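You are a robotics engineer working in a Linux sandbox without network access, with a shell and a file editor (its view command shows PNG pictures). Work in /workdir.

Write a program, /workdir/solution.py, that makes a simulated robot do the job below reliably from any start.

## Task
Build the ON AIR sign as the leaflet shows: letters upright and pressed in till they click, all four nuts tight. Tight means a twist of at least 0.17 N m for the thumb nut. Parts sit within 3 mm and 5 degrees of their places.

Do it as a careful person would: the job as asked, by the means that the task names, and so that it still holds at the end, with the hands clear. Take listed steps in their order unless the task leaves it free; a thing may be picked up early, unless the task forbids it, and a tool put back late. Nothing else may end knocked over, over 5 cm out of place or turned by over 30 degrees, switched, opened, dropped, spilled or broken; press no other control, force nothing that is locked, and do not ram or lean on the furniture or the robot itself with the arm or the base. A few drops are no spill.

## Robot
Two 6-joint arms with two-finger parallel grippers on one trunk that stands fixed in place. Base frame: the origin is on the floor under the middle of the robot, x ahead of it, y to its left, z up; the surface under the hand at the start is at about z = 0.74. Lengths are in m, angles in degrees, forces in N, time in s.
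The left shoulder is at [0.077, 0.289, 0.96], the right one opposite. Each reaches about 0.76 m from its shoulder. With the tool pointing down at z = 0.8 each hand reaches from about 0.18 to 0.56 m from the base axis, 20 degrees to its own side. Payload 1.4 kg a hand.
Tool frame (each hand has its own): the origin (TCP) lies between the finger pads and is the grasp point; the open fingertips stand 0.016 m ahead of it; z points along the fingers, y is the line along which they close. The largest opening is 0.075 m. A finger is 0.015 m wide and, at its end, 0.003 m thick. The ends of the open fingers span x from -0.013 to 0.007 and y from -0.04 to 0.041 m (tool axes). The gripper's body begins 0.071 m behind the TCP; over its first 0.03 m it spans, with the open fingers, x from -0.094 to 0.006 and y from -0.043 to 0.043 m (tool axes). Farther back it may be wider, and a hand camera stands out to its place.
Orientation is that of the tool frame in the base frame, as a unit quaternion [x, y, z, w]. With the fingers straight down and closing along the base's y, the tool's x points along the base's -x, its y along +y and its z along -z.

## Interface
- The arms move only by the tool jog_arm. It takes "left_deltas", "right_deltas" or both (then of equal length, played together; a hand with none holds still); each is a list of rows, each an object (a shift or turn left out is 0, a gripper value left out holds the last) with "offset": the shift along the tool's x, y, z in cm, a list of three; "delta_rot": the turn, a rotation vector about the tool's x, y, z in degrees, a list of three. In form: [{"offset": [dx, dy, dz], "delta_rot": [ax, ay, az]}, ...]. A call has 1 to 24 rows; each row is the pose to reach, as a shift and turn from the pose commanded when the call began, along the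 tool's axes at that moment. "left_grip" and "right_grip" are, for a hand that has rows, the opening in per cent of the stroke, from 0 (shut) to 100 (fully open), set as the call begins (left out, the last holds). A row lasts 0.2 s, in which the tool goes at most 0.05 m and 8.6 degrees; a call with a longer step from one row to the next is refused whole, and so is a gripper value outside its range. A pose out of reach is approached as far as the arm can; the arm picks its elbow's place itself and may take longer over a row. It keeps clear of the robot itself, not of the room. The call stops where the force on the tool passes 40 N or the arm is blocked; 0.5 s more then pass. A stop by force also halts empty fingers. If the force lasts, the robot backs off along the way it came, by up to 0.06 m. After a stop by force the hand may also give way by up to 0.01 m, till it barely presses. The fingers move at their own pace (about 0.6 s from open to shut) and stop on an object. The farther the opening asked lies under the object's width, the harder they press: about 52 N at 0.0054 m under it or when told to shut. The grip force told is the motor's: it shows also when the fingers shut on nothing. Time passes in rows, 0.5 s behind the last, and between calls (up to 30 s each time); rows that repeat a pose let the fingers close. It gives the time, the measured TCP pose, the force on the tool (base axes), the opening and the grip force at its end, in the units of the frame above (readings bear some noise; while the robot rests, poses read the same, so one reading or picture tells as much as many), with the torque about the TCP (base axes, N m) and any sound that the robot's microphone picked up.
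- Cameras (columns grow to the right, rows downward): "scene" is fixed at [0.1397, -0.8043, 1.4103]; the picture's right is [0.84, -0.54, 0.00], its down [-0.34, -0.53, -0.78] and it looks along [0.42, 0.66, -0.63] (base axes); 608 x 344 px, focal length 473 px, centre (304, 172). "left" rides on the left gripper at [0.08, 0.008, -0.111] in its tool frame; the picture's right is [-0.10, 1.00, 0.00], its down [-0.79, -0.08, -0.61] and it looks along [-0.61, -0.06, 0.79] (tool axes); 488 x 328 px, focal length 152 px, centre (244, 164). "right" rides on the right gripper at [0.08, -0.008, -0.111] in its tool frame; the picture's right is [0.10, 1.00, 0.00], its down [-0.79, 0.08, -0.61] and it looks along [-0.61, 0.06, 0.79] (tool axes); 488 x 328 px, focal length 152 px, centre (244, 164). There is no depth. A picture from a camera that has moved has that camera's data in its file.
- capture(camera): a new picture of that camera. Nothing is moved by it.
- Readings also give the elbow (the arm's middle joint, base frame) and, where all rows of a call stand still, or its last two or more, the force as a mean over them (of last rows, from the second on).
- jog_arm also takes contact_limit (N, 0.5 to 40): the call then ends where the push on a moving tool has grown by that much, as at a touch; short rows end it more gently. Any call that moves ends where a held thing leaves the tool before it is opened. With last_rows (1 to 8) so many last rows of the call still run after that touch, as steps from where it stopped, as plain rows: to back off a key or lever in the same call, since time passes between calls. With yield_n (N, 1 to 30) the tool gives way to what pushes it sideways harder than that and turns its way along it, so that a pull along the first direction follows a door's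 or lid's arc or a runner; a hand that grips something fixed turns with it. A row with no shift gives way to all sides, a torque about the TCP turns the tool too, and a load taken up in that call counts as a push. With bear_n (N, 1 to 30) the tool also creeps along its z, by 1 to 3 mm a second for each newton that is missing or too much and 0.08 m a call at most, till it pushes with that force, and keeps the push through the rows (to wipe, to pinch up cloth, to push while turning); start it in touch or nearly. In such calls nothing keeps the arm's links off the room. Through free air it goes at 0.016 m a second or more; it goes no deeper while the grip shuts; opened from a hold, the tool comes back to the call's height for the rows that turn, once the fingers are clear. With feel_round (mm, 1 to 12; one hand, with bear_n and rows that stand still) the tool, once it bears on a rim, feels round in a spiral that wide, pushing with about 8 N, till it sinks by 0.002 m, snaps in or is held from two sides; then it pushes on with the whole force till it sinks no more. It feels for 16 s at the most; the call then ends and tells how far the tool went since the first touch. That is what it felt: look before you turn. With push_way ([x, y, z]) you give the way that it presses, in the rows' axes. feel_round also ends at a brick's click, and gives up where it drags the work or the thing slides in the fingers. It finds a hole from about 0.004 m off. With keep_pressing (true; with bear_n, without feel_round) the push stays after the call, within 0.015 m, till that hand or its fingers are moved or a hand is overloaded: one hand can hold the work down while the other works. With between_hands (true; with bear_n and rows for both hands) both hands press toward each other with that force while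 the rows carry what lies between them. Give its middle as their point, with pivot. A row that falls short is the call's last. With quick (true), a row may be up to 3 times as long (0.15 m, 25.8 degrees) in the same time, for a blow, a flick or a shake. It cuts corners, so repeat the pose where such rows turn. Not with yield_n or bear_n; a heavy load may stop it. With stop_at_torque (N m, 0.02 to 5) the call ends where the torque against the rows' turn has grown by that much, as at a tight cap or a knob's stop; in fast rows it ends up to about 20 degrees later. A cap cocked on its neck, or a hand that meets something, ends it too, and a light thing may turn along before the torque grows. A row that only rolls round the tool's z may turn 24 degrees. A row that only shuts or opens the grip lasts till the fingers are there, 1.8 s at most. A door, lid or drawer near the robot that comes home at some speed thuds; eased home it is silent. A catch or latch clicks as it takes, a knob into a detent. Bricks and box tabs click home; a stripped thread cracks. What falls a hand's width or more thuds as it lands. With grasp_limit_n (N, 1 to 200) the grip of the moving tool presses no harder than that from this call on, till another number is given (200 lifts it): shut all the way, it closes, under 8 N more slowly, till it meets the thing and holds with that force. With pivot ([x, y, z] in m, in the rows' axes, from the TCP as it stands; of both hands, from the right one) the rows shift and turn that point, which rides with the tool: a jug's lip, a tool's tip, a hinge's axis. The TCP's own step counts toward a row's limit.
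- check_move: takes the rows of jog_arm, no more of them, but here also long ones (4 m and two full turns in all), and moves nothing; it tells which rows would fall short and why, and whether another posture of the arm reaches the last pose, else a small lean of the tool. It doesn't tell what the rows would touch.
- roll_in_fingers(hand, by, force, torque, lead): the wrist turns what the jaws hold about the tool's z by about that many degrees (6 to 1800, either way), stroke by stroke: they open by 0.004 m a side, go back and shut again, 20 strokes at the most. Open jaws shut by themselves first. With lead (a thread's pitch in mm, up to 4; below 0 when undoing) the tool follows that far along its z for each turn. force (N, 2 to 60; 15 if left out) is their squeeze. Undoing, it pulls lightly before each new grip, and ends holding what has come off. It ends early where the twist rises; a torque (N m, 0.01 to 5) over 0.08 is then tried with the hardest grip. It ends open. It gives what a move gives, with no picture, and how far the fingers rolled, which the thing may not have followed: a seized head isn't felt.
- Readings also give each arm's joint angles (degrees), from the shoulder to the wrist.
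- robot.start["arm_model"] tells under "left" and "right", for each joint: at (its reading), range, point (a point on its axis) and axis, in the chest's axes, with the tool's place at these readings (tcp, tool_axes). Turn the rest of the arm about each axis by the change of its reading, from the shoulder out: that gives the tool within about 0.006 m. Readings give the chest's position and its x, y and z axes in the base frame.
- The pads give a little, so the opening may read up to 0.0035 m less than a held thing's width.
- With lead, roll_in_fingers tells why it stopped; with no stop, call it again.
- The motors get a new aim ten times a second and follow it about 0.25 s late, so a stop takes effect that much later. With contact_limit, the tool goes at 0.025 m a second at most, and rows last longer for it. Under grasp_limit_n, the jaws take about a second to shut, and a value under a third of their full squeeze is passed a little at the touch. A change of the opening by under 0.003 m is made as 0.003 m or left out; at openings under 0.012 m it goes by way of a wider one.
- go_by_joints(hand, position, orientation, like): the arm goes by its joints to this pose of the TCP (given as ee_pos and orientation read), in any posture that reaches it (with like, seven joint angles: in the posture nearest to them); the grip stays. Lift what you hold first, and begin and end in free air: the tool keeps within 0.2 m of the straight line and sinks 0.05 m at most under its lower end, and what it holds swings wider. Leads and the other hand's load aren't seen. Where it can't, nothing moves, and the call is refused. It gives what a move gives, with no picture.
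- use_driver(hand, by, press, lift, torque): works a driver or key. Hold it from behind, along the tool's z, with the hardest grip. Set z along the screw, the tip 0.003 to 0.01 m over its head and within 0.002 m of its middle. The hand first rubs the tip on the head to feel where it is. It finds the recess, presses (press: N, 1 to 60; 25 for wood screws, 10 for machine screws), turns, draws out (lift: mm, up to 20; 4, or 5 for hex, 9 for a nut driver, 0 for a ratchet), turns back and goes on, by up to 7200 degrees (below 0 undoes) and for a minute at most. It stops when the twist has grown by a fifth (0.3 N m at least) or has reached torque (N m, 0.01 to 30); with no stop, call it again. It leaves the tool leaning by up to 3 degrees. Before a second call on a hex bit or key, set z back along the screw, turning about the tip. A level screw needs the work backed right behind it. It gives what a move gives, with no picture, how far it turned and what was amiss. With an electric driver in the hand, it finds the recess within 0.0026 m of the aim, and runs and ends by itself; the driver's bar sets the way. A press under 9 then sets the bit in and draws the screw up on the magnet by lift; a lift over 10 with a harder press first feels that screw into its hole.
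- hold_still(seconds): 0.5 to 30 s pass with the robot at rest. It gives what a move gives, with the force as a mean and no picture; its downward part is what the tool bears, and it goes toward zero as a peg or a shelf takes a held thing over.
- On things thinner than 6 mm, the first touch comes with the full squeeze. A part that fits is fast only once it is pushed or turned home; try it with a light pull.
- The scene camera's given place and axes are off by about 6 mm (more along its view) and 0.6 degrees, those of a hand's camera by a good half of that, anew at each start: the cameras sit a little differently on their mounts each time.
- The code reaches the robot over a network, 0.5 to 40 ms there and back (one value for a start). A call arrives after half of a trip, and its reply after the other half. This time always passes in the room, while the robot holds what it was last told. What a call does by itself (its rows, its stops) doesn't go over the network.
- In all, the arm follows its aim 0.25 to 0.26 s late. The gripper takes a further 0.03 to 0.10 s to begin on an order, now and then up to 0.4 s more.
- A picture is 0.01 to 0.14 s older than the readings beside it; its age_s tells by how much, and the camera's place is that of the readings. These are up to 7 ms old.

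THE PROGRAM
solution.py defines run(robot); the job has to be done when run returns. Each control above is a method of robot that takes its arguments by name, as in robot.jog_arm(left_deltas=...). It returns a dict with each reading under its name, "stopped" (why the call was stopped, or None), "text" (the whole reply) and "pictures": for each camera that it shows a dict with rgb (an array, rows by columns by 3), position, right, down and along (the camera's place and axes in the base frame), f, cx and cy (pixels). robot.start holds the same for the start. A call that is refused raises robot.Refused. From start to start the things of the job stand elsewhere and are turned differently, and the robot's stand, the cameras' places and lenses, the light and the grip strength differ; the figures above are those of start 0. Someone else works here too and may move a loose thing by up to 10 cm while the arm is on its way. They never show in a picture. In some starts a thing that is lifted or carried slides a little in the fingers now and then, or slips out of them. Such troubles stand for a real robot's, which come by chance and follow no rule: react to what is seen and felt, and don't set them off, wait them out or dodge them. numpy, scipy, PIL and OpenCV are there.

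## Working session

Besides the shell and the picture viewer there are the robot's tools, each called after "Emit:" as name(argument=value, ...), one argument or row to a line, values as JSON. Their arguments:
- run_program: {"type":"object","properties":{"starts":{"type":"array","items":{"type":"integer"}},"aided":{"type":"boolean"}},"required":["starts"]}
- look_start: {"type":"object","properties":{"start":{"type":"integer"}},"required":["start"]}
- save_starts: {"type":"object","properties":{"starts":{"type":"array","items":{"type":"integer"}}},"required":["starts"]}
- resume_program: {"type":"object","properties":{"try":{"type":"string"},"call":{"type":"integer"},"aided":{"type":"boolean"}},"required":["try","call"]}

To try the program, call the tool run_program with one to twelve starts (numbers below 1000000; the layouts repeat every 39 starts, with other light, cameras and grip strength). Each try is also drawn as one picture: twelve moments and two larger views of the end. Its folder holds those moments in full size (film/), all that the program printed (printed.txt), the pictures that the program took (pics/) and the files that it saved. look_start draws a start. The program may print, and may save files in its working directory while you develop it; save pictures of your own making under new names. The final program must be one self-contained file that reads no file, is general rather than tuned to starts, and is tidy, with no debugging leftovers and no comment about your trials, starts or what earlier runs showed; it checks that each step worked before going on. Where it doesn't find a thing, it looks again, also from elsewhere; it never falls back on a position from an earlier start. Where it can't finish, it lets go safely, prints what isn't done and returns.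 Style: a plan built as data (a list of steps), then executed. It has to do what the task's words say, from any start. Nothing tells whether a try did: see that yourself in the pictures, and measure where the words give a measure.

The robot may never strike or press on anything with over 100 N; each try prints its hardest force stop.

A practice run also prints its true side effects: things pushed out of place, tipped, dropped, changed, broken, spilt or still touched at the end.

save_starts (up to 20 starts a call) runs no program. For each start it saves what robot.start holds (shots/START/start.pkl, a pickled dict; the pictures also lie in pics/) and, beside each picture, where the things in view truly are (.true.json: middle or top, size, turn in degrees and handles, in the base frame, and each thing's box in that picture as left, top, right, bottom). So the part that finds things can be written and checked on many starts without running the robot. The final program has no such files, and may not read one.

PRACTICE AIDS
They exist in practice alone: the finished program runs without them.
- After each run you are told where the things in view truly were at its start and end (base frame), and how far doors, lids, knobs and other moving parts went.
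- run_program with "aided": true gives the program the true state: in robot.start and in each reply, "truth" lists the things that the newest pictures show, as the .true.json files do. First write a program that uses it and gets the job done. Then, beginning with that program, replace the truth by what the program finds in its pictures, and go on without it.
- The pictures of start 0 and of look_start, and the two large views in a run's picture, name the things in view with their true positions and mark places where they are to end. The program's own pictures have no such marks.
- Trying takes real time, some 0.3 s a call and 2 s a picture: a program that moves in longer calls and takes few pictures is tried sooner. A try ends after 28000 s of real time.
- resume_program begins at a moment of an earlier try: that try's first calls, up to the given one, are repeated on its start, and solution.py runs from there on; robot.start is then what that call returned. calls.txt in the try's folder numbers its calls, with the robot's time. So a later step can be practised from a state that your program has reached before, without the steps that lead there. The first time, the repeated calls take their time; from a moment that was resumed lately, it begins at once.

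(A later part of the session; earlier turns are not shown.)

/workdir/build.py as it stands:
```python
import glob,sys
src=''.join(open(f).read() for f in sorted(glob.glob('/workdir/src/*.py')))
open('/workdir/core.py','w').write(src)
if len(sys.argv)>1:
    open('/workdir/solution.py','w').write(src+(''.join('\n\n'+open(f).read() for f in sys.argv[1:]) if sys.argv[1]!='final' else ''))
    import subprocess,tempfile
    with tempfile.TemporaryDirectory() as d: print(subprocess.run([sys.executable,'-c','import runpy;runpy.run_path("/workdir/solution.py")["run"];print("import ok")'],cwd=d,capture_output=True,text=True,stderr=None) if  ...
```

```bash
cd /workdir; cat src/f_hands.py
```

```text
# ---------------------------------------------------------------------------------------------
# Looking round, travelling, picking up and putting down
# ---------------------------------------------------------------------------------------------

# Where the left tool goes to look round, as x, y, z, yaw and outward tilt. The first is its place of rest.
LOOKOUTS = [(0.28, 0.42, 0.93, 0, 0), (0.46, 0.44, 0.92, 30, 10), (0.58, 0.32, 0.92, -10, 30),
            (0.52, 0.10, 0.93, -20, 20), (0.40, 0.10, 0.92, -90, 0), (0.36, 0.08, 0.93, 0, 5)]
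PICK_ROOM, RELEASE_ROOM = 0.018, 0.005
HOVER = 0.04
SETTING_PITCH = 17
GRIP_FORCE, DRAG_FORCE = 35, 4.5
PECKS = 24


def lookout_pose(arm, x, y, z, yaw, tilt):
    return shift(x, arm.side * y, z) @ turn(Z, arm.side * yaw) @ turn(Y, -tilt) @ DOWN


def lookout(arm, *place):
    return arm.joints_for(lookout_pose(arm, *place))


@dataclass(eq=False)
class Load:
    """A part in the fingers. Its pose in the tool frame is `pose` as last seen, and `felt` as told by touch.
    `laying` holds the angles at which the cover is to be let down."""
    kind: str
    pose: np.ndarray
    width: float
    felt: np.ndarray = None
    laying: tuple = ()


class Search:
    """Where a seat may lie from where it is seen, along the tool's x and y, given the pecks that missed it."""
    SPOTS = np.mgrid[-0.0048:0.005:0.0004, -0.0036:0.004:0.0004].reshape(2, -1).T
    CATCHES = np.exp(-0.5 * (norm(SPOTS[:, None] - SPOTS) / 0.0008) ** 2)

    def __init__(self):
        self.chances = (1 + norm(self.SPOTS / (0.002, 0.0012)) ** 2) ** -2.5
        self.drift = np.zeros(2)

    @property
    def aim(self):
        """The likeliest spot, less what the arm tends to land off its aim."""
        return self.SPOTS[np.argmax(self.CATCHES @ self.chances)] - self.drift

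    def missed(self, landing):
        self.drift = self.drift + 0.35 * np.clip(landing - self.aim - self.drift, -0.002, 0.002)
        self.chances = self.chances * (1 - 0.75 * special.ndtr((0.0009 - norm(self.SPOTS - landing)) / 0.0003))


class Hands:
    def __init__(self, robot):
        self.robot = robot
        self.arms = [Arm(robot, name) for name in SIDES]
        self.bench = Bench(self.arms)
        self.mishaps = []

    def other(self, arm):
        return self.arms[1 - self.arms.index(arm)]

    @property
    def clicked(self):
        """Whether the letter now being fitted has been heard to click home."""
        return len(self.bench.letters) < len(POCKETS) and any(arm.heard_click for arm in self.arms)

    def lookouts(self, arm):
        """The postures from which an arm looks round, slightly different ones after each mishap."""
        random = np.random.default_rng(len(self.mishaps))
        for place in LOOKOUTS:
            joints = lookout(arm, *(place + random.uniform(-1, 1, 5) * (0.04, 0.05, 0, 25, 5)))
            fit = self.mishaps and strain(joints) < 3 and (self.bench.leaflet is None or self.gaps(arm, joints[None], STROKE)[0] > 0.018)
            yield joints if fit else lookout(arm, *place)

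    def survey(self):
        """Looks round with both hands, calibrates the arms on the case and finds everything."""
        bench, views = self.bench, {}
        for arm in self.arms:
            arm.follow([lookout(arm, *LOOKOUTS[0])], opening=STROKE)
        for arm in self.arms:
            views[arm] = []
            for joints in self.lookouts(arm):
                arm.follow([joints])
                views[arm].append(arm.picture())
            arm.learn_mount(views[arm])
            fits = [(find_case(arm.aim_view(view), 1), view) for view in views[arm][3:]]
            if not any(fit for fit, _ in fits):
                raise Setback("the case is not to be seen")
            fit, first = max((pair for pair in fits if pair[0]), key=lambda pair: pair[0].agreed.sum())
            if bench.case is None:
                bench.calibration.loosen_case(0, 0, fit.pose)
            bench.calibration.update(arm, first, fit)
            bench.case = bench.calibration.case
            for view in views[arm][::-1]:
                if view is not first:
                    bench.see_case(arm, arm.aim_view(view))
            case = bench.case @ turn(Z, 180 * (bench.case[1, 0] * arm.side < 0))
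            for reach, yaw, tilt in ((0.04, -60, 10), (0.12, 50, 10), (0.08, 0, 5)):
                x, y, _ = carry(case, (reach, 0, 0))
                for back in np.arange(0, 0.2, 0.02):
                    joints = lookout(arm, x + 0.02 - back, y * arm.side, 0.885, yaw, tilt + 100 * back)
                    if strain(joints) < 3:
                        arm.follow([joints])
                        views[arm].append(arm.picture())
                        bench.see_case(arm, views[arm][-1])
                        break
            arm.follow([lookout(arm, *LOOKOUTS[0])])
        views = [arm.aim_view(view) for arm in self.arms for view in views[arm]]
        if not bench.see_stand(views):
            raise Setback("the cover is not to be seen")
        bench.leaflet = find_leaflet(views, bench.stand[0, 3])
        bench.see_table(views)
        for view in views:
            bench.see_parts(view)

    def look_round(self):
        """Looks at the case, the stand and the parts afresh."""
        views = []
        for arm in self.arms:
            for joints in self.lookouts(arm):
                self.travel(arm, joints)
                views.append((arm, *self.look(arm)))
            self.rest(arm)
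        self.bench.see_studs([(view, case) for _, view, case in views])
        views = [arm.aim_view(view) for arm, view, _ in views]
        if self.bench.cover_in_stand:
            self.bench.see_stand(views)
        for view in views:
            self.bench.see_parts(view)
        self.bench.see_strays(views)

    def withdraw(self):
        """Sets down what the hands still hold, and takes them to rest, the upper one first."""
        for arm in sorted(self.arms, key=lambda arm: -arm.tool[2, 3]):
            if arm.load and not arm.holds_load():
                arm.load = None
            if arm.load and self.clicked:
                self.release(arm)
            arm.rise(min(0.04, TABLE + 0.11 - arm.tool[2, 3]))
            if arm.load and arm.load.kind != "cover":
                self.set_aside(arm)
            if not arm.load:
                self.rest(arm)

    def recover(self):
        """Notes where the hands were when something went wrong, frees them and looks round."""
        self.mishaps += [(arm, arm.tool) for arm in self.arms]
        if self.bench.leaflet is not None:
            self.withdraw()
            if not any(arm.load for arm in self.arms):
                self.look_round()

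    def finish(self):
        """Frees the hands for good: what cannot be set aside is lowered until it is borne, and let go."""
        try:
            self.withdraw()
        finally:
            for arm in [arm for arm in self.arms if arm.load]:
                path = arm.line(shift(z=TABLE - carry(arm.tool @ arm.load.pose, shape_of(arm.load.kind))[:, 2].min()) @ arm.tool)
                arm.follow([arm.joints, *path[joint_room(path) > 0]], contact_limit=8)
                self.release(arm, STROKE)
                self.rest(arm)

    def salvage(self, part):
        """Takes a stray part by sight alone and stands it on the table."""
        def see_from(arm):
            view = self.look(arm)[0]
            pose = fit_tile(view, part.kind, part.pose, spread(0.008, 8), view.gripper, (3, 2, 1.2, 0.6, 0, 0, 0))
            if pose is None:
                self.bench.loose.remove(part)
                raise Setback(f"the fallen {part.kind} is not where it was")
            part.pose = pose

        see_from(self.watch(carry(part.pose, shape_of(part.kind)), self.arms))
        if part.pose[2, 3] < TABLE + 0.004 and lean_of(part.pose) < 6:
            part.pose, part.astray = shift(*part.pose[:2, 3], TABLE) @ turn(Z, yaw_of(part.pose)), False
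            return
        holds = holds_of(part.kind)
        costs = [self.grasp_costs(arm, part.pose, part.kind, holds, PICK_ROOM, part)[0] + [abs(hold.pitch) / 10 for hold in holds]
                 for arm in self.arms]
        arm, hold = self.cheapest(costs, holds, f"the fallen {part.kind} cannot be taken")
        self.travel(arm, self.hover(arm, self.twin_for(arm, part, hold) @ hold.pose), hold.width + PICK_ROOM)
        see_from(arm)
        pose = self.twin_for(arm, part, hold)
        descent = Descent(arm, pose @ hold.pose)
        descent.alight((0.004, 0.004), 0.008)
        self.take(descent, part, pose, hold)
        self.set_aside(arm)

    def cheapest(self, costs, choices, failure):
        """The arm and the choice with the least cost, of a row of costs for each arm."""
        if not np.isfinite(np.min(costs)):
            raise Setback(failure)
        side, index = np.unravel_index(np.argmin(costs), np.shape(costs))
        return self.arms[side], choices[index]

    def set_aside(self, arm):
        """Puts the held part down on the nearest free spot."""
        load, spots = arm.load, self.bench.bare[self.bench.room_at(self.bench.bare) > 0.045]
        hold = min(holds_of(load.kind), key=lambda hold: np.abs((hold.pose @ load.pose)[:3, :3] - np.eye(3)).sum())
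        for spot in spots[np.argsort(norm(spots - arm.tool[:2, 3]))]:
            cost, pose = self.grasp_costs(arm, shift(*spot, TABLE) @ turn(Z, yaw_of(arm.tool @ load.pose)), load.kind, [hold], PICK_ROOM)
            if cost[0] < 3:
                return self.put_down(arm, pose[0])
        raise Setback(f"there is no room to put the {load.kind} down")

    def gaps(self, arm, joints, opening, but=None):
        """The clearance of an empty hand at some postures, once the other arm has gone to rest."""
        other = self.other(arm)
        return clearance(arm, joints, opening, self.bench.obstacles(but), other, lookout(other, *LOOKOUTS[0]))

    def gaps_now(self, arm, joints):
        """The clearance at some postures with both hands as they are."""
        other = self.other(arm)
        points = arm.load and carry(arm.load.pose, surface_points(shape_of(arm.load.kind)))
        held = [(other.tool @ other.load.pose, shape_of(other.load.kind))] if other.load else []
        return clearance(arm, joints, arm.opening, self.bench.obstacles() + held, other, other.joints, points)

    def travel(self, arm, goal, opening=None):
        """Takes an arm to a posture by a clear way. The other one goes to rest first, unless it holds something."""
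        if not self.other(arm).load:
            self.rest(self.other(arm))
        if opening is not None and opening < arm.opening - 0.002:
            arm.grip(opening)
        self.go(arm, goal)
        if opening is not None and opening > arm.opening + 0.002:
            arm.grip(opening)

    def go(self, arm, goal):
        path = route(arm, goal, lambda joints: self.gaps_now(arm, joints))
        if path is None:
            raise Setback("no clear way")
        if not arm.follow(path):
            raise Setback("the arm was stopped on its way")

    def rest(self, arm):
        goal = lookout(arm, *LOOKOUTS[0])
        if np.abs(arm.joints - goal).max() > 5:
            self.go(arm, goal)

    def viewpoint(self, arm, points):
        """The posture from which an arm's camera shows most of some points, and how well (0 if not at all)."""
        x, y = points[:, :2].mean(axis=0)
        places = itertools.product(x + np.array([-0.12, -0.06, 0, 0.06]), y * arm.side + np.array([-0.05, 0.03, 0.11, 0.19, 0.27]),
                                   (0.86, 0.9, 0.94), range(-90, 91, 30), (0, 15, 30))
        joints = arm.joints_for(np.array([lookout_pose(arm, *place) for place in places]))
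        joints = joints[strain(joints) < 2]
        if not len(joints):
            return None, 0.0
        cameras = arm.true_pose(joints) @ arm.mount
        local = carry(inverse(cameras), points)
        across, down = np.moveaxis(local[..., :2] / np.maximum(local[..., 2:], 1e-3), -1, 0)
        shown = (np.abs(across) < 1.4) & (down > -0.95) & (down < np.where(np.abs(across) > 0.75, 0.35, -0.2))
        quality = shown * np.minimum((place_of(cameras)[:, None] - points)[..., 2] / norm(local) ** 2, 6) / 6
        balls, radii, _ = arm_balls(self.other(arm), self.other(arm).joints[None], self.other(arm).opening)
        best = None, 0.0
        for index in np.argsort(-quality.mean(axis=1)):
            if quality[index].mean() <= best[1]:
                break
            rays = points - place_of(cameras[index])
            offsets = balls[0, radii > 0.004] - place_of(cameras[index])
            shares = np.clip(offsets @ rays.T / norm(rays) ** 2, 0, 1)
            free = (norm(offsets[:, None] - shares[..., None] * rays) > radii[radii > 0.004, None] + 0.005).all(axis=0)
            if (quality[index] * free).mean() > best[1] and self.gaps_now(arm, joints[index, None])[0] > 0.018:
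                best = joints[index], (quality[index] * free).mean()
        return best

    def watch(self, points, arms):
        """Sends that one of these arms to look at some points which will see them best, and returns it."""
        (joints, quality), arm = max(((self.viewpoint(arm, points), arm) for arm in arms), key=lambda pair: pair[0][1])
        if not quality:
            raise Setback("there is no place to look from")
        self.go(arm, joints)
        return arm

    def costs(self, arm, tools, opening, but, tightness):
        """How awkward tool poses are, how tight, and how like those at which something has gone wrong.
        `tightness` gives the least gap, an ample gap, and the cost of having only the least."""
        joints, (least, ample, penalty) = arm.joints_for(tools), tightness
        costs = strain(joints)
        reached = np.isfinite(costs)
        if reached.any():
            gaps = self.gaps(arm, joints[reached], opening, but)
            costs[reached] += np.where(gaps > least, penalty * (ample - gaps).clip(0) / (ample - least), np.inf)
        for tool in (tool for owner, tool in self.mishaps if owner is arm):
            costs += 3 * (norm(tools[..., :2, 3] - tool[:2, 3]) < 0.025) * (norm(tools[..., :3, 1] - tool[:3, 1]) < 0.4)
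        return costs

    def press_costs(self, arm, tools, but=None):
        return self.costs(arm, tools, 0, but, (0.003, 0.012, 3.6))

    def grasp_costs(self, arm, pose, kind, holds, room, but=None):
        """For each hold, the cost of taking it on a part at a pose, and the part's best twin pose for it."""
        twins = pose @ twins_of(kind)
        tools = twins[None] @ np.array([hold.pose for hold in holds])[:, None]
        costs, widths = 0.5 * np.minimum(strain(arm.joints_for(shift(z=0.03) @ tools)), 6), np.array([hold.width for hold in holds])
        for width in set(widths):
            costs[widths == width] += self.costs(arm, tools[widths == width], width + room, but, (0.001, 0.005, 8))
        return costs.min(axis=1), twins[costs.argmin(axis=1)]

    def twin_for(self, arm, part, hold):
        """That twin of a part's pose on which an arm best takes a hold."""
        cost, twin = self.grasp_costs(arm, part.pose, part.kind, [hold], PICK_ROOM, part)
        if not np.isfinite(cost[0]):
            raise Setback(f"the {part.kind} cannot be taken so")
        return twin[0]

    def hover(self, arm, tool, height=HOVER):
        return arm.way_up(arm.joints_for(tool), tool[2, 3] + height)[-1]

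    def look(self, arm):
        """Takes a picture, measures the held part and the case in it, and returns it with the case's pose."""
        view = arm.picture()
        if arm.load:
            self.gauge(arm, view)
        case = self.bench.see_case(arm, view, self.hiding(arm, view))
        return view, self.bench.case if case is None else case

    @staticmethod
    def hiding(arm, view):
        return [carry(view.tool @ arm.load.pose, shape_of(arm.load.kind))] if arm.load else []

    def gauge(self, arm, view):
        """Measures where the held part sits in the fingers."""
        load = arm.load
        if not arm.holds_load():
            raise Setback(f"the {load.kind} is not in the fingers")
        start, closing = view.tool @ load.felt, np.abs(load.felt[1, :3]) > 0.7
        sigma = np.where(closing, 0.0005, (0.003, 0.003, 0.0003))
        if load.kind in RINGS:
            painting = fit_ring(view, load.kind, start, sigma, view.gripper, -0.001)
            pose = painting and painting.pose
        else:
            pose = fit_tile(view, load.kind, start, spread(sigma, 0.7), np.zeros_like(view.gripper))
        if pose is not None:
            load.pose = inverse(view.tool) @ pose

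    def find(self, arm, part, tool_for, opening):
        """Hovers over a part until a picture shows it where it was thought to be; returns that picture."""
        for _ in range(4):
            self.travel(arm, self.hover(arm, tool_for()), opening)
            before, sightings = part.pose, part.sightings
            view = self.look(arm)[0]
            self.bench.see_parts(view, forget=False)
            if part.sightings == sightings:
                view = self.look(self.watch(carry(part.pose, shape_of(part.kind)), [arm]))[0]
                self.bench.see_parts(view)
                if part.sightings <= 1:
                    break
                self.travel(arm, self.hover(arm, tool_for()))
            if flat_gap(before, part.pose) < 0.008:
                return view
        raise Setback(f"the {part.kind} is not where it was")

    def pick(self, arm, part, hold):
        """Takes a loose part up from the table."""
        view = self.find(arm, part, lambda: self.twin_for(arm, part, hold) @ hold.pose, hold.width + PICK_ROOM)
        twins = part.pose @ twins_of(part.kind)
        if part.kind in RINGS:
            twins = shift(*place_of(part.pose)) @ turn(Z, [yaw_of(arm.tool @ inverse(hold.pose))])
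        pose = twins[np.argmax(twins[:, :2, 0] @ (arm.tool @ inverse(hold.pose))[:2, 0])]
        descent = Descent(arm, shift(z=-hold.lift) @ pose @ hold.pose)
        rise = descent.touch(0.004)
        if rise > 0.008:
            raise Setback(f"a finger came down on something beside the {part.kind}")
        sight = carry(pose, (0, 0, shape_of(part.kind)[-1, 2])) - place_of(view.camera)
        self.take(descent, part, shift(*(sight * rise / sight[2])) @ pose, hold)

    def take(self, descent, part, pose, hold):
        """Comes down on a part that is known to have a pose, and shuts the fingers on it."""
        arm, descent.goal = descent.arm, pose @ hold.pose
        if not descent.alight((0.0025, 0.0012)):
            raise Setback("the arm does not come to its place")
        arm.grip(0, GRIP_FORCE)
        self.bench.loose.remove(part)
        felt = frame(inverse(hold.pose)[:3, :3], place_of(inverse(arm.tool) @ pose) * (1, 0, 1))
        arm.load = Load(part.kind, felt, hold.width, felt)
        self.look(arm)

    def release(self, arm, room=RELEASE_ROOM):
        """Opens the fingers and lifts them clear."""
        arm.grip(arm.load.width + room)
        arm.load = None
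        arm.rise(0.03)

    def put_down(self, arm, pose):
        """Sets the held part on the table."""
        self.travel(arm, self.hover(arm, pose @ inverse(arm.load.pose), 0.02))
        self.look(arm)
        Descent(arm, pose @ inverse(arm.load.pose)).touch(0.005)
        lying = arm.tool @ arm.load.pose
        arm.glide(arm.tool)
        self.bench.loose.append(Part(arm.load.kind, shift(*place_of(lying)[:2], TABLE) @ turn(Z, yaw_of(lying)), sightings=2))
        self.release(arm, PICK_ROOM)

    def lower(self, arm, seat, lip):
        """Feels the lip above a seat with the held part set askew, then pecks until the part has gone past it."""
        load = arm.load

        def goal_for(case, offset):
            return case @ shift(z=lip) @ seat @ offset @ inverse(load.pose)

        askew = shift(y=0.005) if load.kind in RINGS else turn(Z, 9)
        self.travel(arm, self.hover(arm, goal_for(self.bench.case, askew), 0.018))
        descent = Descent(arm, goal_for(self.look(arm)[1], askew), carry(load.pose, shape_of(load.kind)[::2] * 0.5))
        level, past = descent.touch(0.002, -0.008), -min(0.55 * lip, 0.006)
        if level < -0.008:
            return
        if abs(level) > 0.0025:
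            load.felt, level = inverse(arm.tool) @ shift(z=-level) @ arm.tool @ load.felt, 0.0
        search = Search()
        for _ in range(PECKS):
            descent.go(0.012)
            goal, axes = goal_for(self.look(arm)[1], shift()), arm.tool[:2, :2]
            descent.goal = shift(*(axes @ search.aim), level) @ goal
            if descent.touch(0.0015, past) < past or self.clicked:
                return
            search.missed((carry(arm.tool, descent.points) - carry(goal, descent.points)).mean(axis=0)[:2] @ axes)
        raise Setback(f"the {load.kind} does not go onto its place")

    def direct_ways(self, part, place, holds):
        """The cheapest way for each arm to take a part to a place, as (cost, arm, hold, the place's twin)."""
        ways = []
        for arm in self.arms:
            costs, twins = self.grasp_costs(arm, place, part.kind, holds, RELEASE_ROOM, part)
            costs = costs + [abs(hold.pitch) / 10 for hold in holds]
            useful = np.flatnonzero(np.isfinite(costs))
            if len(useful):
                costs = costs[useful] + self.grasp_costs(arm, part.pose, part.kind, [holds[i] for i in useful], PICK_ROOM, part)[0]
                best = useful[costs.argmin()]
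                ways.append((costs.min(), arm, holds[best], twins[best]))
        return min(ways, key=lambda way: way[0], default=(np.inf, None, None, None))

    def relay_way(self, part, place, holds):
        """The cheapest way to take a part to a free spot from which an arm can take it on to a place."""
        spots = self.bench.bare[self.bench.room_at(self.bench.bare, part) > 0.045]
        giver, taker = (min(self.arms, key=lambda arm: norm((place_of(pose) - foot_of(arm.side))[:2])) for pose in (part.pose, place))
        reaches = np.array([norm(spots - foot_of(arm.side)[:2]) for arm in (giver, taker)])
        effort = (30 * (reaches - 0.43).clip(0) + 30 * (0.25 - reaches).clip(0)).sum(axis=0) + norm(spots - part.pose[:2, 3]) + norm(spots - place[:2, 3])
        ways = []
        for _ in range(6):
            spot = spots[effort.argmin()]
            effort = effort + 100 * (norm(spots - spot) < 0.05)
            for yaw in (0,) if part.kind in RINGS else range(0, 360, 45):
                pose = shift(*spot, TABLE) @ turn(Z, yaw)
                cost, *way = self.direct_ways(part, pose, holds_of(part.kind))
                if np.isfinite(cost):
                    before, part.pose = part.pose, pose
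                    ways.append((cost + min(self.direct_ways(part, place, holds)[0], 50), *way))
                    part.pose = before
            if any(way[0] < 8 for way in ways):
                break
        return min(ways, key=lambda way: way[0], default=(np.inf, None, None, None))

    def drag_way(self, part):
        """How to drag a part under the fingertips toward a spot where it can be pinched: the arm, the tool's
        pose from the pressed point, and the part's shift. None if there is no way."""
        top = carry(part.pose, (0, 0, shape_of(part.kind)[-1, 2] - 0.002 * (part.kind in POCKETS)))
        shifts = circle(1, 0, 16)[:, None] * np.arange(0, 0.23, 0.015)[:, None]
        room = self.bench.room_at((top + shifts)[..., :2], part) - radius_of(part.kind)
        free = np.logical_and.accumulate(room >= min(room[0, 0], 0.006), axis=1)
        ways = {}
        for arm, nearer in itertools.product(self.arms, (0, 0.006, 0.012) if part.kind in POCKETS else (0,)):
            inward = (foot_of(arm.side) - top)[:2]
            presses = shift(*(nearer * inward / norm(inward))) @ PRESSES
            costs = self.press_costs(arm, shift(*top) @ presses, part) + PRESS_TILTS / 30 + 500 * nearer
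            usable = np.argsort(costs)[:min(np.isfinite(costs).sum(), 120)]
            for index in usable[::len(usable) // 15 + 1]:
                along_way = np.full(free.shape, np.inf)
                along_way[free] = self.press_costs(arm, np.array([shift(*(top + by)) for by in shifts[free]]) @ presses[index], part)
                along_way = np.maximum.accumulate(along_way, axis=1) + costs[index] + 30 * norm(shifts)
                for spot in map(tuple, np.argwhere(np.isfinite(along_way) & (norm(shifts) > 0.02))):
                    if along_way[spot] < ways.get(spot, (np.inf,))[0]:
                        ways[spot] = along_way[spot], arm, presses[index], shifts[spot]
        ways = [way[1:] for way in sorted(ways.values(), key=lambda way: way[0])]
        for arm, press, by in ways:
            if self.grasp_costs(arm, shift(*by) @ part.pose, part.kind, holds_of(part.kind), PICK_ROOM + 0.012, part)[0].min() < 3:
                return arm, press, by
        return min(ways, key=lambda way: norm(top + way[2] - foot_of(way[0].side)), default=None)

    def drag(self, part, arm, press, by):
        """Presses the shut fingertips on a part and draws it along the table."""
        point = shift(z=shape_of(part.kind)[-1, 2]) @ shift(*(-0.005 * by / norm(by) * (part.kind in RINGS))) @ press
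        self.find(arm, part, lambda: shift(*place_of(part.pose)) @ point, 0.0)
        tool = shift(*place_of(part.pose)) @ point
        depth = Descent(arm, tool).touch(0.0015 if part.kind in RINGS else 0.004) - 0.003
        for share in np.linspace(0, 1, int(norm(by) / 0.02) + 2)[1:]:
            arm.glide(shift(*(share * by[:2]), depth) @ tool, rest=2)
            depth += np.clip((arm.force[2] - DRAG_FORCE) / 2500, -0.002, 0.002)
        part.pose, part.sharpness = shift(*by) @ part.pose, 0.0
        arm.rise(HOVER)
        self.bench.see_parts(self.look(arm)[0])

    def sure_parts(self, kind):
        """The loose parts of a kind that have been seen twice, after a second look if there are none."""
        while True:
            parts = [part for part in self.bench.loose if part.kind == kind]
            if not parts:
                raise Setback(f"no {kind} is to be seen")
            if any(part.sightings > 1 for part in parts):
                return [part for part in parts if part.sightings > 1]
            part = max(parts, key=lambda part: part.sharpness)
            self.bench.see_parts(self.look(self.watch(carry(part.pose, shape_of(kind)), self.arms))[0])
            self.bench.loose = [other for other in self.bench.loose if other is not part or part.sightings > 1]

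    def fetch(self, kind, seat):
        """Picks a part of a kind up so that it can go onto a seat. Returns the arm and the seat's twin for it."""
        holds = [hold for hold in holds_of(kind) if abs(hold.pitch) <= SETTING_PITCH]
        for _ in range(6):
            for part in [part for part in self.bench.loose if part.kind == kind and part.astray]:
                self.salvage(part)
            place = self.bench.case @ seat
            parts = sorted(self.sure_parts(kind), key=lambda part: flat_gap(part.pose, place))
            (cost, arm, hold, twin), part = min(((self.direct_ways(part, place, holds), part) for part in parts), key=lambda pair: pair[0][0])
            for other in parts if cost > 7 else ():
                relay_cost, *relay = self.relay_way(other, place, holds)
                if relay_cost + 3 < cost:
                    self.pick(relay[0], other, relay[1])
                    self.put_down(relay[0], relay[2])
                    break
            else:
                if not np.isfinite(cost):
                    way = self.drag_way(part)
                    if way is None:
                        raise Setback(f"no {kind} can be reached")
                    self.drag(part, *way)
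                    continue
                twin = inverse(self.bench.case) @ twin
                self.pick(arm, part, hold)
                return arm, twin
        raise Setback(f"the {kind} cannot be brought to its place")
```

```bash
cd /workdir; python3 build.py final; wc solution.py; cat src/a_geometry.py
```

```text
import ok
  2353  14601 121625 solution.py
"""Builds the ON AIR sign: five letter tiles, four sleeves, the clear cover, four thumb nuts.

The hand cameras first calibrate both arms on the sign case and find the parts. Each part is then
picked, measured in the fingers, set on its place by sight and feel, and checked.
Poses are 4 x 4 matrices in the base frame; lengths are in metres and angles in degrees.
"""
import functools
import itertools
from dataclasses import dataclass

import cv2
import numpy as np
from scipy import ndimage, spatial, special
from scipy.spatial.transform import Rotation

# ---------------------------------------------------------------------------------------------
# Poses
# ---------------------------------------------------------------------------------------------

X, Y, Z = 0, 1, 2


def turn(axis, degrees):
    """The pose (or poses) turned about one of the axes."""
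    angle = np.radians(degrees)
    pose = np.zeros(np.shape(angle) + (4, 4))
    i, j = (axis + 1) % 3, (axis + 2) % 3
    pose[..., axis, axis] = pose[..., 3, 3] = 1.0
    pose[..., i, i] = pose[..., j, j] = np.cos(angle)
    pose[..., j, i], pose[..., i, j] = np.sin(angle), -np.sin(angle)
    return pose


def shift(x=0.0, y=0.0, z=0.0):
    pose = np.eye(4)
    pose[:3, 3] = x, y, z
    return pose


def frame(rotation, position):
    pose = shift(*position)
    pose[:3, :3] = rotation
    return pose


def small_motion(step):
    """The pose for three shifts followed by a rotation vector in degrees."""
    return frame(Rotation.from_rotvec(step[3:], degrees=True).as_matrix(), step[:3])


def as_step(pose):
    """The inverse of small_motion, for one pose or several."""
    rotation = Rotation.from_matrix(pose[..., :3, :3]).as_rotvec(degrees=True)
    return np.concatenate([pose[..., :3, 3], rotation], axis=-1)


def inverse(pose):
    return np.linalg.inv(pose)


def carry(pose, points):
    """Points given in the frame of a pose (or of several), in the outer frame."""
    return np.asarray(points) @ np.swapaxes(pose[..., :3, :3], -1, -2) + (
        pose[..., None, :3, 3] if pose.ndim > 2 else pose[:3, 3])


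def place_of(pose):
    return pose[..., :3, 3]


def yaw_of(pose):
    return np.degrees(np.arctan2(pose[1, 0], pose[0, 0]))


def lean_of(pose):
    """How far the z axis of a pose (or of several) leans from the vertical."""
    return np.degrees(np.arccos(np.clip(pose[..., 2, 2], -1, 1)))


def wrapped(degrees, period=360.0):
    return (degrees + period / 2) % period - period / 2


def norm(vectors):
    return np.linalg.norm(vectors, axis=-1)


def flat_gap(a, b):
    """The distance between two poses, seen from above."""
    return norm(a[:2, 3] - b[:2, 3])


def between(a, b, count):
    """Poses in even steps from a (left out) to b."""
    step = as_step(inverse(a) @ b)
    return np.array([a @ small_motion(step * (i + 1) / count) for i in range(count)])


def box_corners(low, high):
    return np.array(list(itertools.product(*zip(low, high))), float)


def circle(radius, z, count=24):
    angle = np.linspace(0, 2 * np.pi, count, endpoint=False)
    return np.c_[radius * np.cos(angle), radius * np.sin(angle), np.full(count, z)]


def along(line, spacing):
    """Points about `spacing` apart on a polyline, and the line's direction at each."""
    points, directions = [], []
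    for a, b in zip(line[:-1], line[1:]):
        count = max(1, round(norm(b - a) / spacing))
        points.append(a + np.outer((np.arange(count) + 0.5) / count, b - a))
        directions.append(np.tile((b - a) / (norm(b - a) + 1e-12), (count, 1)))
    return np.vstack(points), np.vstack(directions)


# ---------------------------------------------------------------------------------------------
# The kit. Each part's origin is under its middle; x runs along the words, y up the letters.
# ---------------------------------------------------------------------------------------------

TABLE, TABLE_EDGE = 0.74, 0.175
CASE_TOP = 0.022
CASE = box_corners((-0.180, -0.054, 0.0043), (0.180, 0.054, CASE_TOP))
POCKET_FLOOR = 0.018
POCKETS = {"O": -0.116, "N": -0.064, "A": 0.012, "I": 0.064, "R": 0.116}
PADS = np.array([(x, y, 0.0181) for x in (-0.00836, 0.00836) for y in (-0.0132, 0.0132)])
PAD_WIDTH = 0.008
STUDS = [(x, y) for x in (-0.162, 0.162) for y in (0.036, -0.036)]
STUD_TOP = 0.057
STUD_RADIUS = 0.003
THREAD_START, THREAD_PITCH = 0.052, 0.001

TILE_HEIGHT = 0.014
TILE = box_corners((-0.021, -0.026, 0), (0.021, 0.026, TILE_HEIGHT))
TUBE_HEIGHT = 0.0169
TUBE_WIDTH = 0.0052
STROKES_MM = {
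    "O": [[(12 * np.cos(a), 18 * np.sin(a)) for a in np.linspace(0, 2 * np.pi, 25)]],
    "N": [[(-11, -18), (-11, 18), (11, -18), (11, 18)]],
    "A": [[(-13, -18), (0, 18), (13, -18)], [(-8.5, -6), (8.5, -6)]],
    "I": [[(0, -18), (0, 18)], [(-8, 18), (8, 18)], [(-8, -18), (8, -18)]],
    "R": [[(-11, -18), (-11, 18), (2, 18), (8, 15.5), (11, 9), (8, 2), (2, -1), (-11, -1)],
          [(-1, -1), (11, -18)]],
}
STROKES = {letter: [np.c_[np.array(line) / 1000, np.full(len(line), TUBE_HEIGHT)] for line in lines]
           for letter, lines in STROKES_MM.items()}
SAME_UPSIDE_DOWN = "ONI"
LETTER_COLOURS = {"O": (0.95, 0.37, 0.37), "N": (1.05, 0.65, 0.35), "A": (1.12, 1.03, 0.42),
                  "I": (0.43, 0.87, 0.52), "R": (0.40, 0.68, 1.09)}
BRASS = (1.0, 0.65, 0.15)


@dataclass(frozen=True)
class Ring:
    """A round part with a bore; below `waist` it narrows to a collar."""
    radius: float
    height: float
    bore: float
    waist: float = 0.0


RINGS = {"sleeve": Ring(0.009, 0.020, 0.0035), "nut": Ring(0.0123, 0.015, 0.003, 0.004)}

COVER_THICKNESS = 0.005
COVER_WEIGHT = 2.3
COVER = box_corners((-0.180, -0.054, -COVER_THICKNESS / 2), (0.180, 0.054, COVER_THICKNESS / 2))
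PANE = box_corners((-0.1755, -0.0495, COVER_THICKNESS / 2), (0.1755, 0.0495, COVER_THICKNESS / 2))[::2]
BORDER = [box_corners((*low, COVER[0, 2]), (*high, COVER[-1, 2])) * (sign, sign, 1) for sign in (-1, 1)
          for low, high in (((-0.18, 0.049), (0.18, 0.054)), ((0.175, -0.054), (0.18, 0.054)))]
COVER_IN_STAND = shift(z=0.062) @ turn(X, -90)
COVER_SEAT = CASE_TOP + RINGS["sleeve"].height
NUT_SEAT = 0.046
STAND = box_corners((-0.102, -0.028, 0), (0.102, 0.028, 0.024))
LEAFLET = box_corners((0, -0.215, 0), (0.04, 0.215, 0.305))
LEAFLET_LEAN = 30

# ---------------------------------------------------------------------------------------------
# The arms as built. Joints: base, shoulder, elbow, wrist pitch, wrist yaw, wrist roll.
# ---------------------------------------------------------------------------------------------

SIDES = {"left": 1.0, "right": -1.0}
UPPER_ARM, FOREARM, WRIST, HAND = (0, 0, 0.264), (0.245, 0, 0.06), (0, 0, -0.074), (-0.044, 0, -0.1663)
JOINT_LOW = np.array([-100.0, -88, 19, -88, 2, -118])
JOINT_HIGH = np.array([100.0, 118, 175, 88, 178, 118])
DOWN = turn(Y, 180)
STROKE = 0.075


def foot_of(side):
    return np.array([0.06, 0.3 * side, 0.96])


def forward(side, joints):
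    """The tool pose, and the places of shoulder, elbow, wrist pitch and wrist yaw."""
    q = np.moveaxis(np.asarray(joints, float), -1, 0)
    shoulder = shift(*foot_of(side)) @ turn(Z, -side * q[0]) @ shift(0.02)
    elbow = shoulder @ turn(Y, q[1]) @ shift(*UPPER_ARM)
    pitch = elbow @ turn(Y, q[2] - 90) @ shift(*FOREARM)
    yaw = pitch @ turn(Y, q[3] - 90) @ shift(*WRIST)
    tool = yaw @ turn(X, side * (q[4] - 90)) @ turn(Z, side * q[5]) @ shift(*HAND) @ DOWN
    return tool, np.stack([place_of(link) for link in (shoulder, elbow, pitch, yaw)], axis=-2)


def backward(side, tool):
    """The joint angles for a tool pose (or several); NaN where it is out of reach."""
    wrist = tool @ DOWN @ inverse(shift(*HAND))
    x, y, z = np.moveaxis(place_of(wrist) - foot_of(side), -1, 0)
    heading = np.degrees(np.arctan2(y, x))
    local = turn(Z, -heading) @ wrist
    yaw = np.arcsin(np.clip(-local[..., 1, 2], -1, 1))
    pitch = np.arctan2(local[..., 0, 2], local[..., 2, 2])
    roll = np.arctan2(local[..., 1, 0], local[..., 1, 1])
    out, up = np.hypot(x, y) - 0.02 - WRIST[2] * np.sin(pitch), z - WRIST[2] * np.cos(pitch)
    upper, fore = norm(UPPER_ARM), norm(FOREARM)
    cosine = (out ** 2 + up ** 2 - upper ** 2 - fore ** 2) / (2 * upper * fore)
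    bend = np.arccos(np.where(np.abs(cosine) < 1, cosine, np.nan))
    shoulder = np.degrees(np.arctan2(out, up) - np.arctan2(fore * np.sin(bend), upper + fore * cosine))
    elbow = np.degrees(bend + np.arctan2(FOREARM[2], FOREARM[0]))
    return np.stack([-side * heading, shoulder, elbow, np.degrees(pitch) - shoulder - elbow + 180,
                     90 + side * np.degrees(yaw), side * np.degrees(roll)], axis=-1)


def joint_room(joints):
    """Degrees left to the nearest joint limit; negative where a pose cannot be reached."""
    room = np.minimum(joints - JOINT_LOW, JOINT_HIGH - joints).min(axis=-1)
    return np.nan_to_num(room, nan=-99.0)


def strain(joints):
    """How awkward postures are; infinite where they cannot be taken."""
    room = joint_room(joints)
    cost = np.clip(10 - room, 0, 10) * 0.3 + np.clip(50 - joints[..., 2], 0, 50) ** 2 * 0.008 + np.abs(joints[..., 5]) / 200
    return np.where(room > 2, cost, np.inf)


def gravity_load(side, joints):
    """The torque of the arm's own weight on each joint, roughly."""
    tool, links = forward(side, joints)
    shoulder, elbow, pitch, yaw = np.moveaxis(links, -2, 0)
    middles = [(shoulder + elbow) / 2, (elbow + pitch) / 2, (pitch + yaw) / 2, yaw + 0.06 * tool[..., :3, 2]]
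    weights = [11.8, 9.8, 3.9, 8.8]
    heading = turn(Z, -side * np.asarray(joints)[..., 0])
    outward, across = heading[..., :3, 0], heading[..., :3, 1]
    load = np.zeros(np.shape(joints))
    for joint, pivot in enumerate((shoulder, elbow, pitch)):
        lever = sum(w * (middle - pivot) for w, middle in zip(weights[joint:], middles[joint:]))
        load[..., joint + 1] = (lever * outward).sum(-1)
    yaw_axis = np.cross(across, (pitch - yaw) / norm(WRIST))
    load[..., 4] = side * (np.cross(middles[3] - yaw, (0, 0, -weights[3])) * yaw_axis).sum(-1)
    return load


def camera_mount(side):
    """Where the hand camera is meant to sit in the tool frame."""
    right, down, ahead = (-0.0973 * side, 0.9953, 0), (-0.787, -0.0768 * side, -0.6122), (-0.6094, -0.0598 * side, 0.7906)
    return frame(Rotation.from_matrix(np.array([right, down, ahead]).T).as_matrix(), (0.0803, 0.0079 * side, -0.1106))


# A finger's outline in the tool frame, with y counted outward from its gripping face.
FINGER_FRONT = np.array([(5.9, 3.5, 10), (6.2, 4.7, 2), (5.2, 7.4, -9), (6.5, 8.9, -17), (6.0, 14.5, -29),
                         (6.0, 20.8, -44)]) / 1000
FINGER_BACK = np.array([(-6.3, 0.2, 14), (-11.7, 0.2, 8), (-18.4, 0.2, 0), (-29.4, 1.0, -12),
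                        (-39.8, 1.7, -23.5)]) / 1000
FINGER = np.array([(-8, 0, 17), (5, 0, 17), (-8, 3, 17), (5, 3, 17), (6, 22, -43), (6, 26, -71), (6, 0, -71),
                   (-94, 0, -71), (-94, 26, -71)]) / 1000
GRIPPER_BODY = box_corners((-0.094, -0.043, -0.101), (0.007, 0.043, -0.060))


def on_finger(points, sign, opening):
    """Points of a finger's outline in the tool frame, for the finger on one side."""
    return (points + (0, opening / 2, 0)) * (1, sign, 1)
```

Emit:
run_program(
  starts=[23,26],
)

```text
start 23: the program ran to its end; ended at 1030 s after 655 calls; force stops 0; side effects: none; picture: runs/065_start23/film.png
truly, at the start (base frame, m): sign case middle [0.444, -0.047, 0.768], turned 89.0 degrees; spacer sleeve middle [0.606, -0.377, 0.75], turned 120.0 degrees; spacer sleeve middle [0.34, -0.037, 0.75], turned -2.0 degrees; spacer sleeve middle [0.328, -0.204, 0.75], turned -101.0 degrees; spacer sleeve middle [0.538, -0.354, 0.75], turned -180.0 degrees; clear cover middle [0.604, -0.04, 0.802], turned -85.0 degrees; red letter tile middle [0.285, 0.02, 0.749], turned 79.0 degrees; orange letter tile middle [0.495, 0.186, 0.749], turned -72.0 degrees; yellow letter tile middle [0.535, 0.257, 0.749], turned 73.0 degrees; green letter tile middle [0.647, 0.197, 0.749], turned 131.0 degrees; blue letter tile middle [0.324, 0.144, 0.749], turned -7.0 degrees; thumb nut middle [0.578, -0.315, 0.747], turned 166.0 degrees; thumb nut middle [0.435, -0.303, 0.747], turned -85.0 degrees; thumb nut middle [0.324, -0.366, 0.747], turned -110.0 degrees; thumb nut middle [0.354, -0.469, 0.747], turned 116.0 degrees; cover stand middle [0.604, -0.04, 0.752], turned -85.0 degrees
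truly, at the end (base frame, m): sign case middle [0.444, -0.047, 0.768], turned 89.0 degrees; spacer sleeve middle [0.484, 0.114, 0.771], turned 125.0 degrees; spacer sleeve middle [0.405, -0.208, 0.771], turned -33.0 degrees; spacer sleeve middle [0.476, -0.21, 0.771], turned -104.0 degrees; spacer sleeve middle [0.412, 0.115, 0.771], turned -120.0 degrees; clear cover middle [0.542, -0.087, 0.768], turned -84.0 degrees; red letter tile middle [0.442, -0.163, 0.766], turned 89.0 degrees; orange letter tile middle [0.443, -0.111, 0.766], turned -92.0 degrees; yellow letter tile middle [0.444, -0.035, 0.766], turned 89.0 degrees; green letter tile middle [0.445, 0.017, 0.766], turned 89.0 degrees; blue letter tile middle [0.447, 0.069, 0.766], turned 88.0 degrees; thumb nut middle [0.578, -0.315, 0.747], turned 166.0 degrees; thumb nut middle [0.435, -0.303, 0.747], turned -85.0 degrees; thumb nut middle [0.324, -0.366, 0.747], turned -110.0 degrees; thumb nut middle [0.354, -0.469, 0.747], turned 116.0 degrees
Setback (lay the cover over the studs): the arm was stopped on its way
Setback (lay the cover over the studs): matmul: Input operand 1 does not have enough dimensions (has 0, gufunc core with signature (n?,k),(k,m?)->(n?,m?) requires 1)
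Setback (lay the cover over the studs): matmul: Input operand 1 does not have enough dimensions (has 0, gufunc core with signature (n?,k),(k,m?)->(n?,m?) requires 1)
Setback (lay the cover over the studs): matmul: Input operand 1 does not have enough dimensions (has 0, gufunc core with signature (n?,k),(k,m?)->(n?,m?) requires 1)
Setback (lay the cover over the studs): matmul: Input operand 1 does not have enough dimensions (has 0, gufunc core with signature (n?,k),(k,m?)->(n?,m?) requires 1)
Setback (lay the cover over the studs): matmul: Input operand 1 does not have enough dimensions (has 0, gufunc core with signature (n?,k),(k,m?)->(n?,m?) requires 1)
Setback (lay the cover over the studs): matmul: Input operand 1 does not have enough dimensions (has 0, gufunc core with signature (n?,k),(k,m?)->(n?,m?) requires 1)
Setback (lay the cover over the studs): matmul: Input operand 1 does not have enough dimensions (has 0, gufunc core with signature (n?,k),(k,m?)->(n?,m?) requires 1)
Not done: lay the cover over the studs; tighten a nut on stud 1; tighten a nut on stud 2; tighten a nut on stud 3; tighten a nut on stud 4

start 26: the program ran to its end; ended at 2160 s after 1167 calls; force stops 0; side effects: none; picture: runs/065_start26/film.png
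truly, at the start (base frame, m): sign case middle [0.505, -0.1, 0.768], turned -90.0 degrees; spacer sleeve middle [0.436, -0.401, 0.75], turned -107.0 degrees; spacer sleeve middle [0.447, -0.483, 0.75], turned 101.0 degrees; spacer sleeve middle [0.479, -0.419, 0.75], turned -76.0 degrees; spacer sleeve middle [0.672, -0.387, 0.75], turned -26.0 degrees; clear cover middle [0.639, -0.072, 0.802], turned -71.0 degrees; red letter tile middle [0.422, 0.285, 0.749], turned 130.0 degrees; orange letter tile middle [0.381, 0.021, 0.749], turned 108.0 degrees; yellow letter tile middle [0.616, 0.301, 0.749], turned 10.0 degrees; green letter tile middle [0.412, 0.197, 0.749], turned -71.0 degrees; blue letter tile middle [0.57, 0.16, 0.749], turned -177.0 degrees; thumb nut middle [0.397, -0.143, 0.747], turned -54.0 degrees; thumb nut middle [0.624, -0.406, 0.747], turned 100.0 degrees; thumb nut middle [0.638, -0.292, 0.747], turned 104.0 degrees; thumb nut middle [0.385, -0.276, 0.747], turned -13.0 degrees
truly, at the end (base frame, m): sign case middle [0.506, -0.1, 0.768], turned -90.0 degrees; spacer sleeve middle [0.47, 0.062, 0.771], turned 118.0 degrees; spacer sleeve middle [0.542, 0.062, 0.771], turned -68.0 degrees; clear cover middle [0.506, -0.099, 0.783], turned -90.0 degrees; red letter tile middle [0.507, 0.016, 0.766], turned 90.0 degrees; orange letter tile middle [0.506, -0.036, 0.766], turned 90.0 degrees; yellow letter tile middle [0.505, -0.112, 0.766], turned -90.0 degrees; green letter tile middle [0.505, -0.164, 0.766], turned -91.0 degrees; blue letter tile middle [0.505, -0.216, 0.766], turned -90.0 degrees; thumb nut middle [0.543, 0.062, 0.793], turned -40.0 degrees; thumb nut middle [0.468, -0.262, 0.793], turned 93.0 degrees; thumb nut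 middle [0.54, -0.262, 0.793], turned 160.0 degrees; thumb nut middle [0.471, 0.062, 0.793], turned -61.0 degrees
The sign is built.
```

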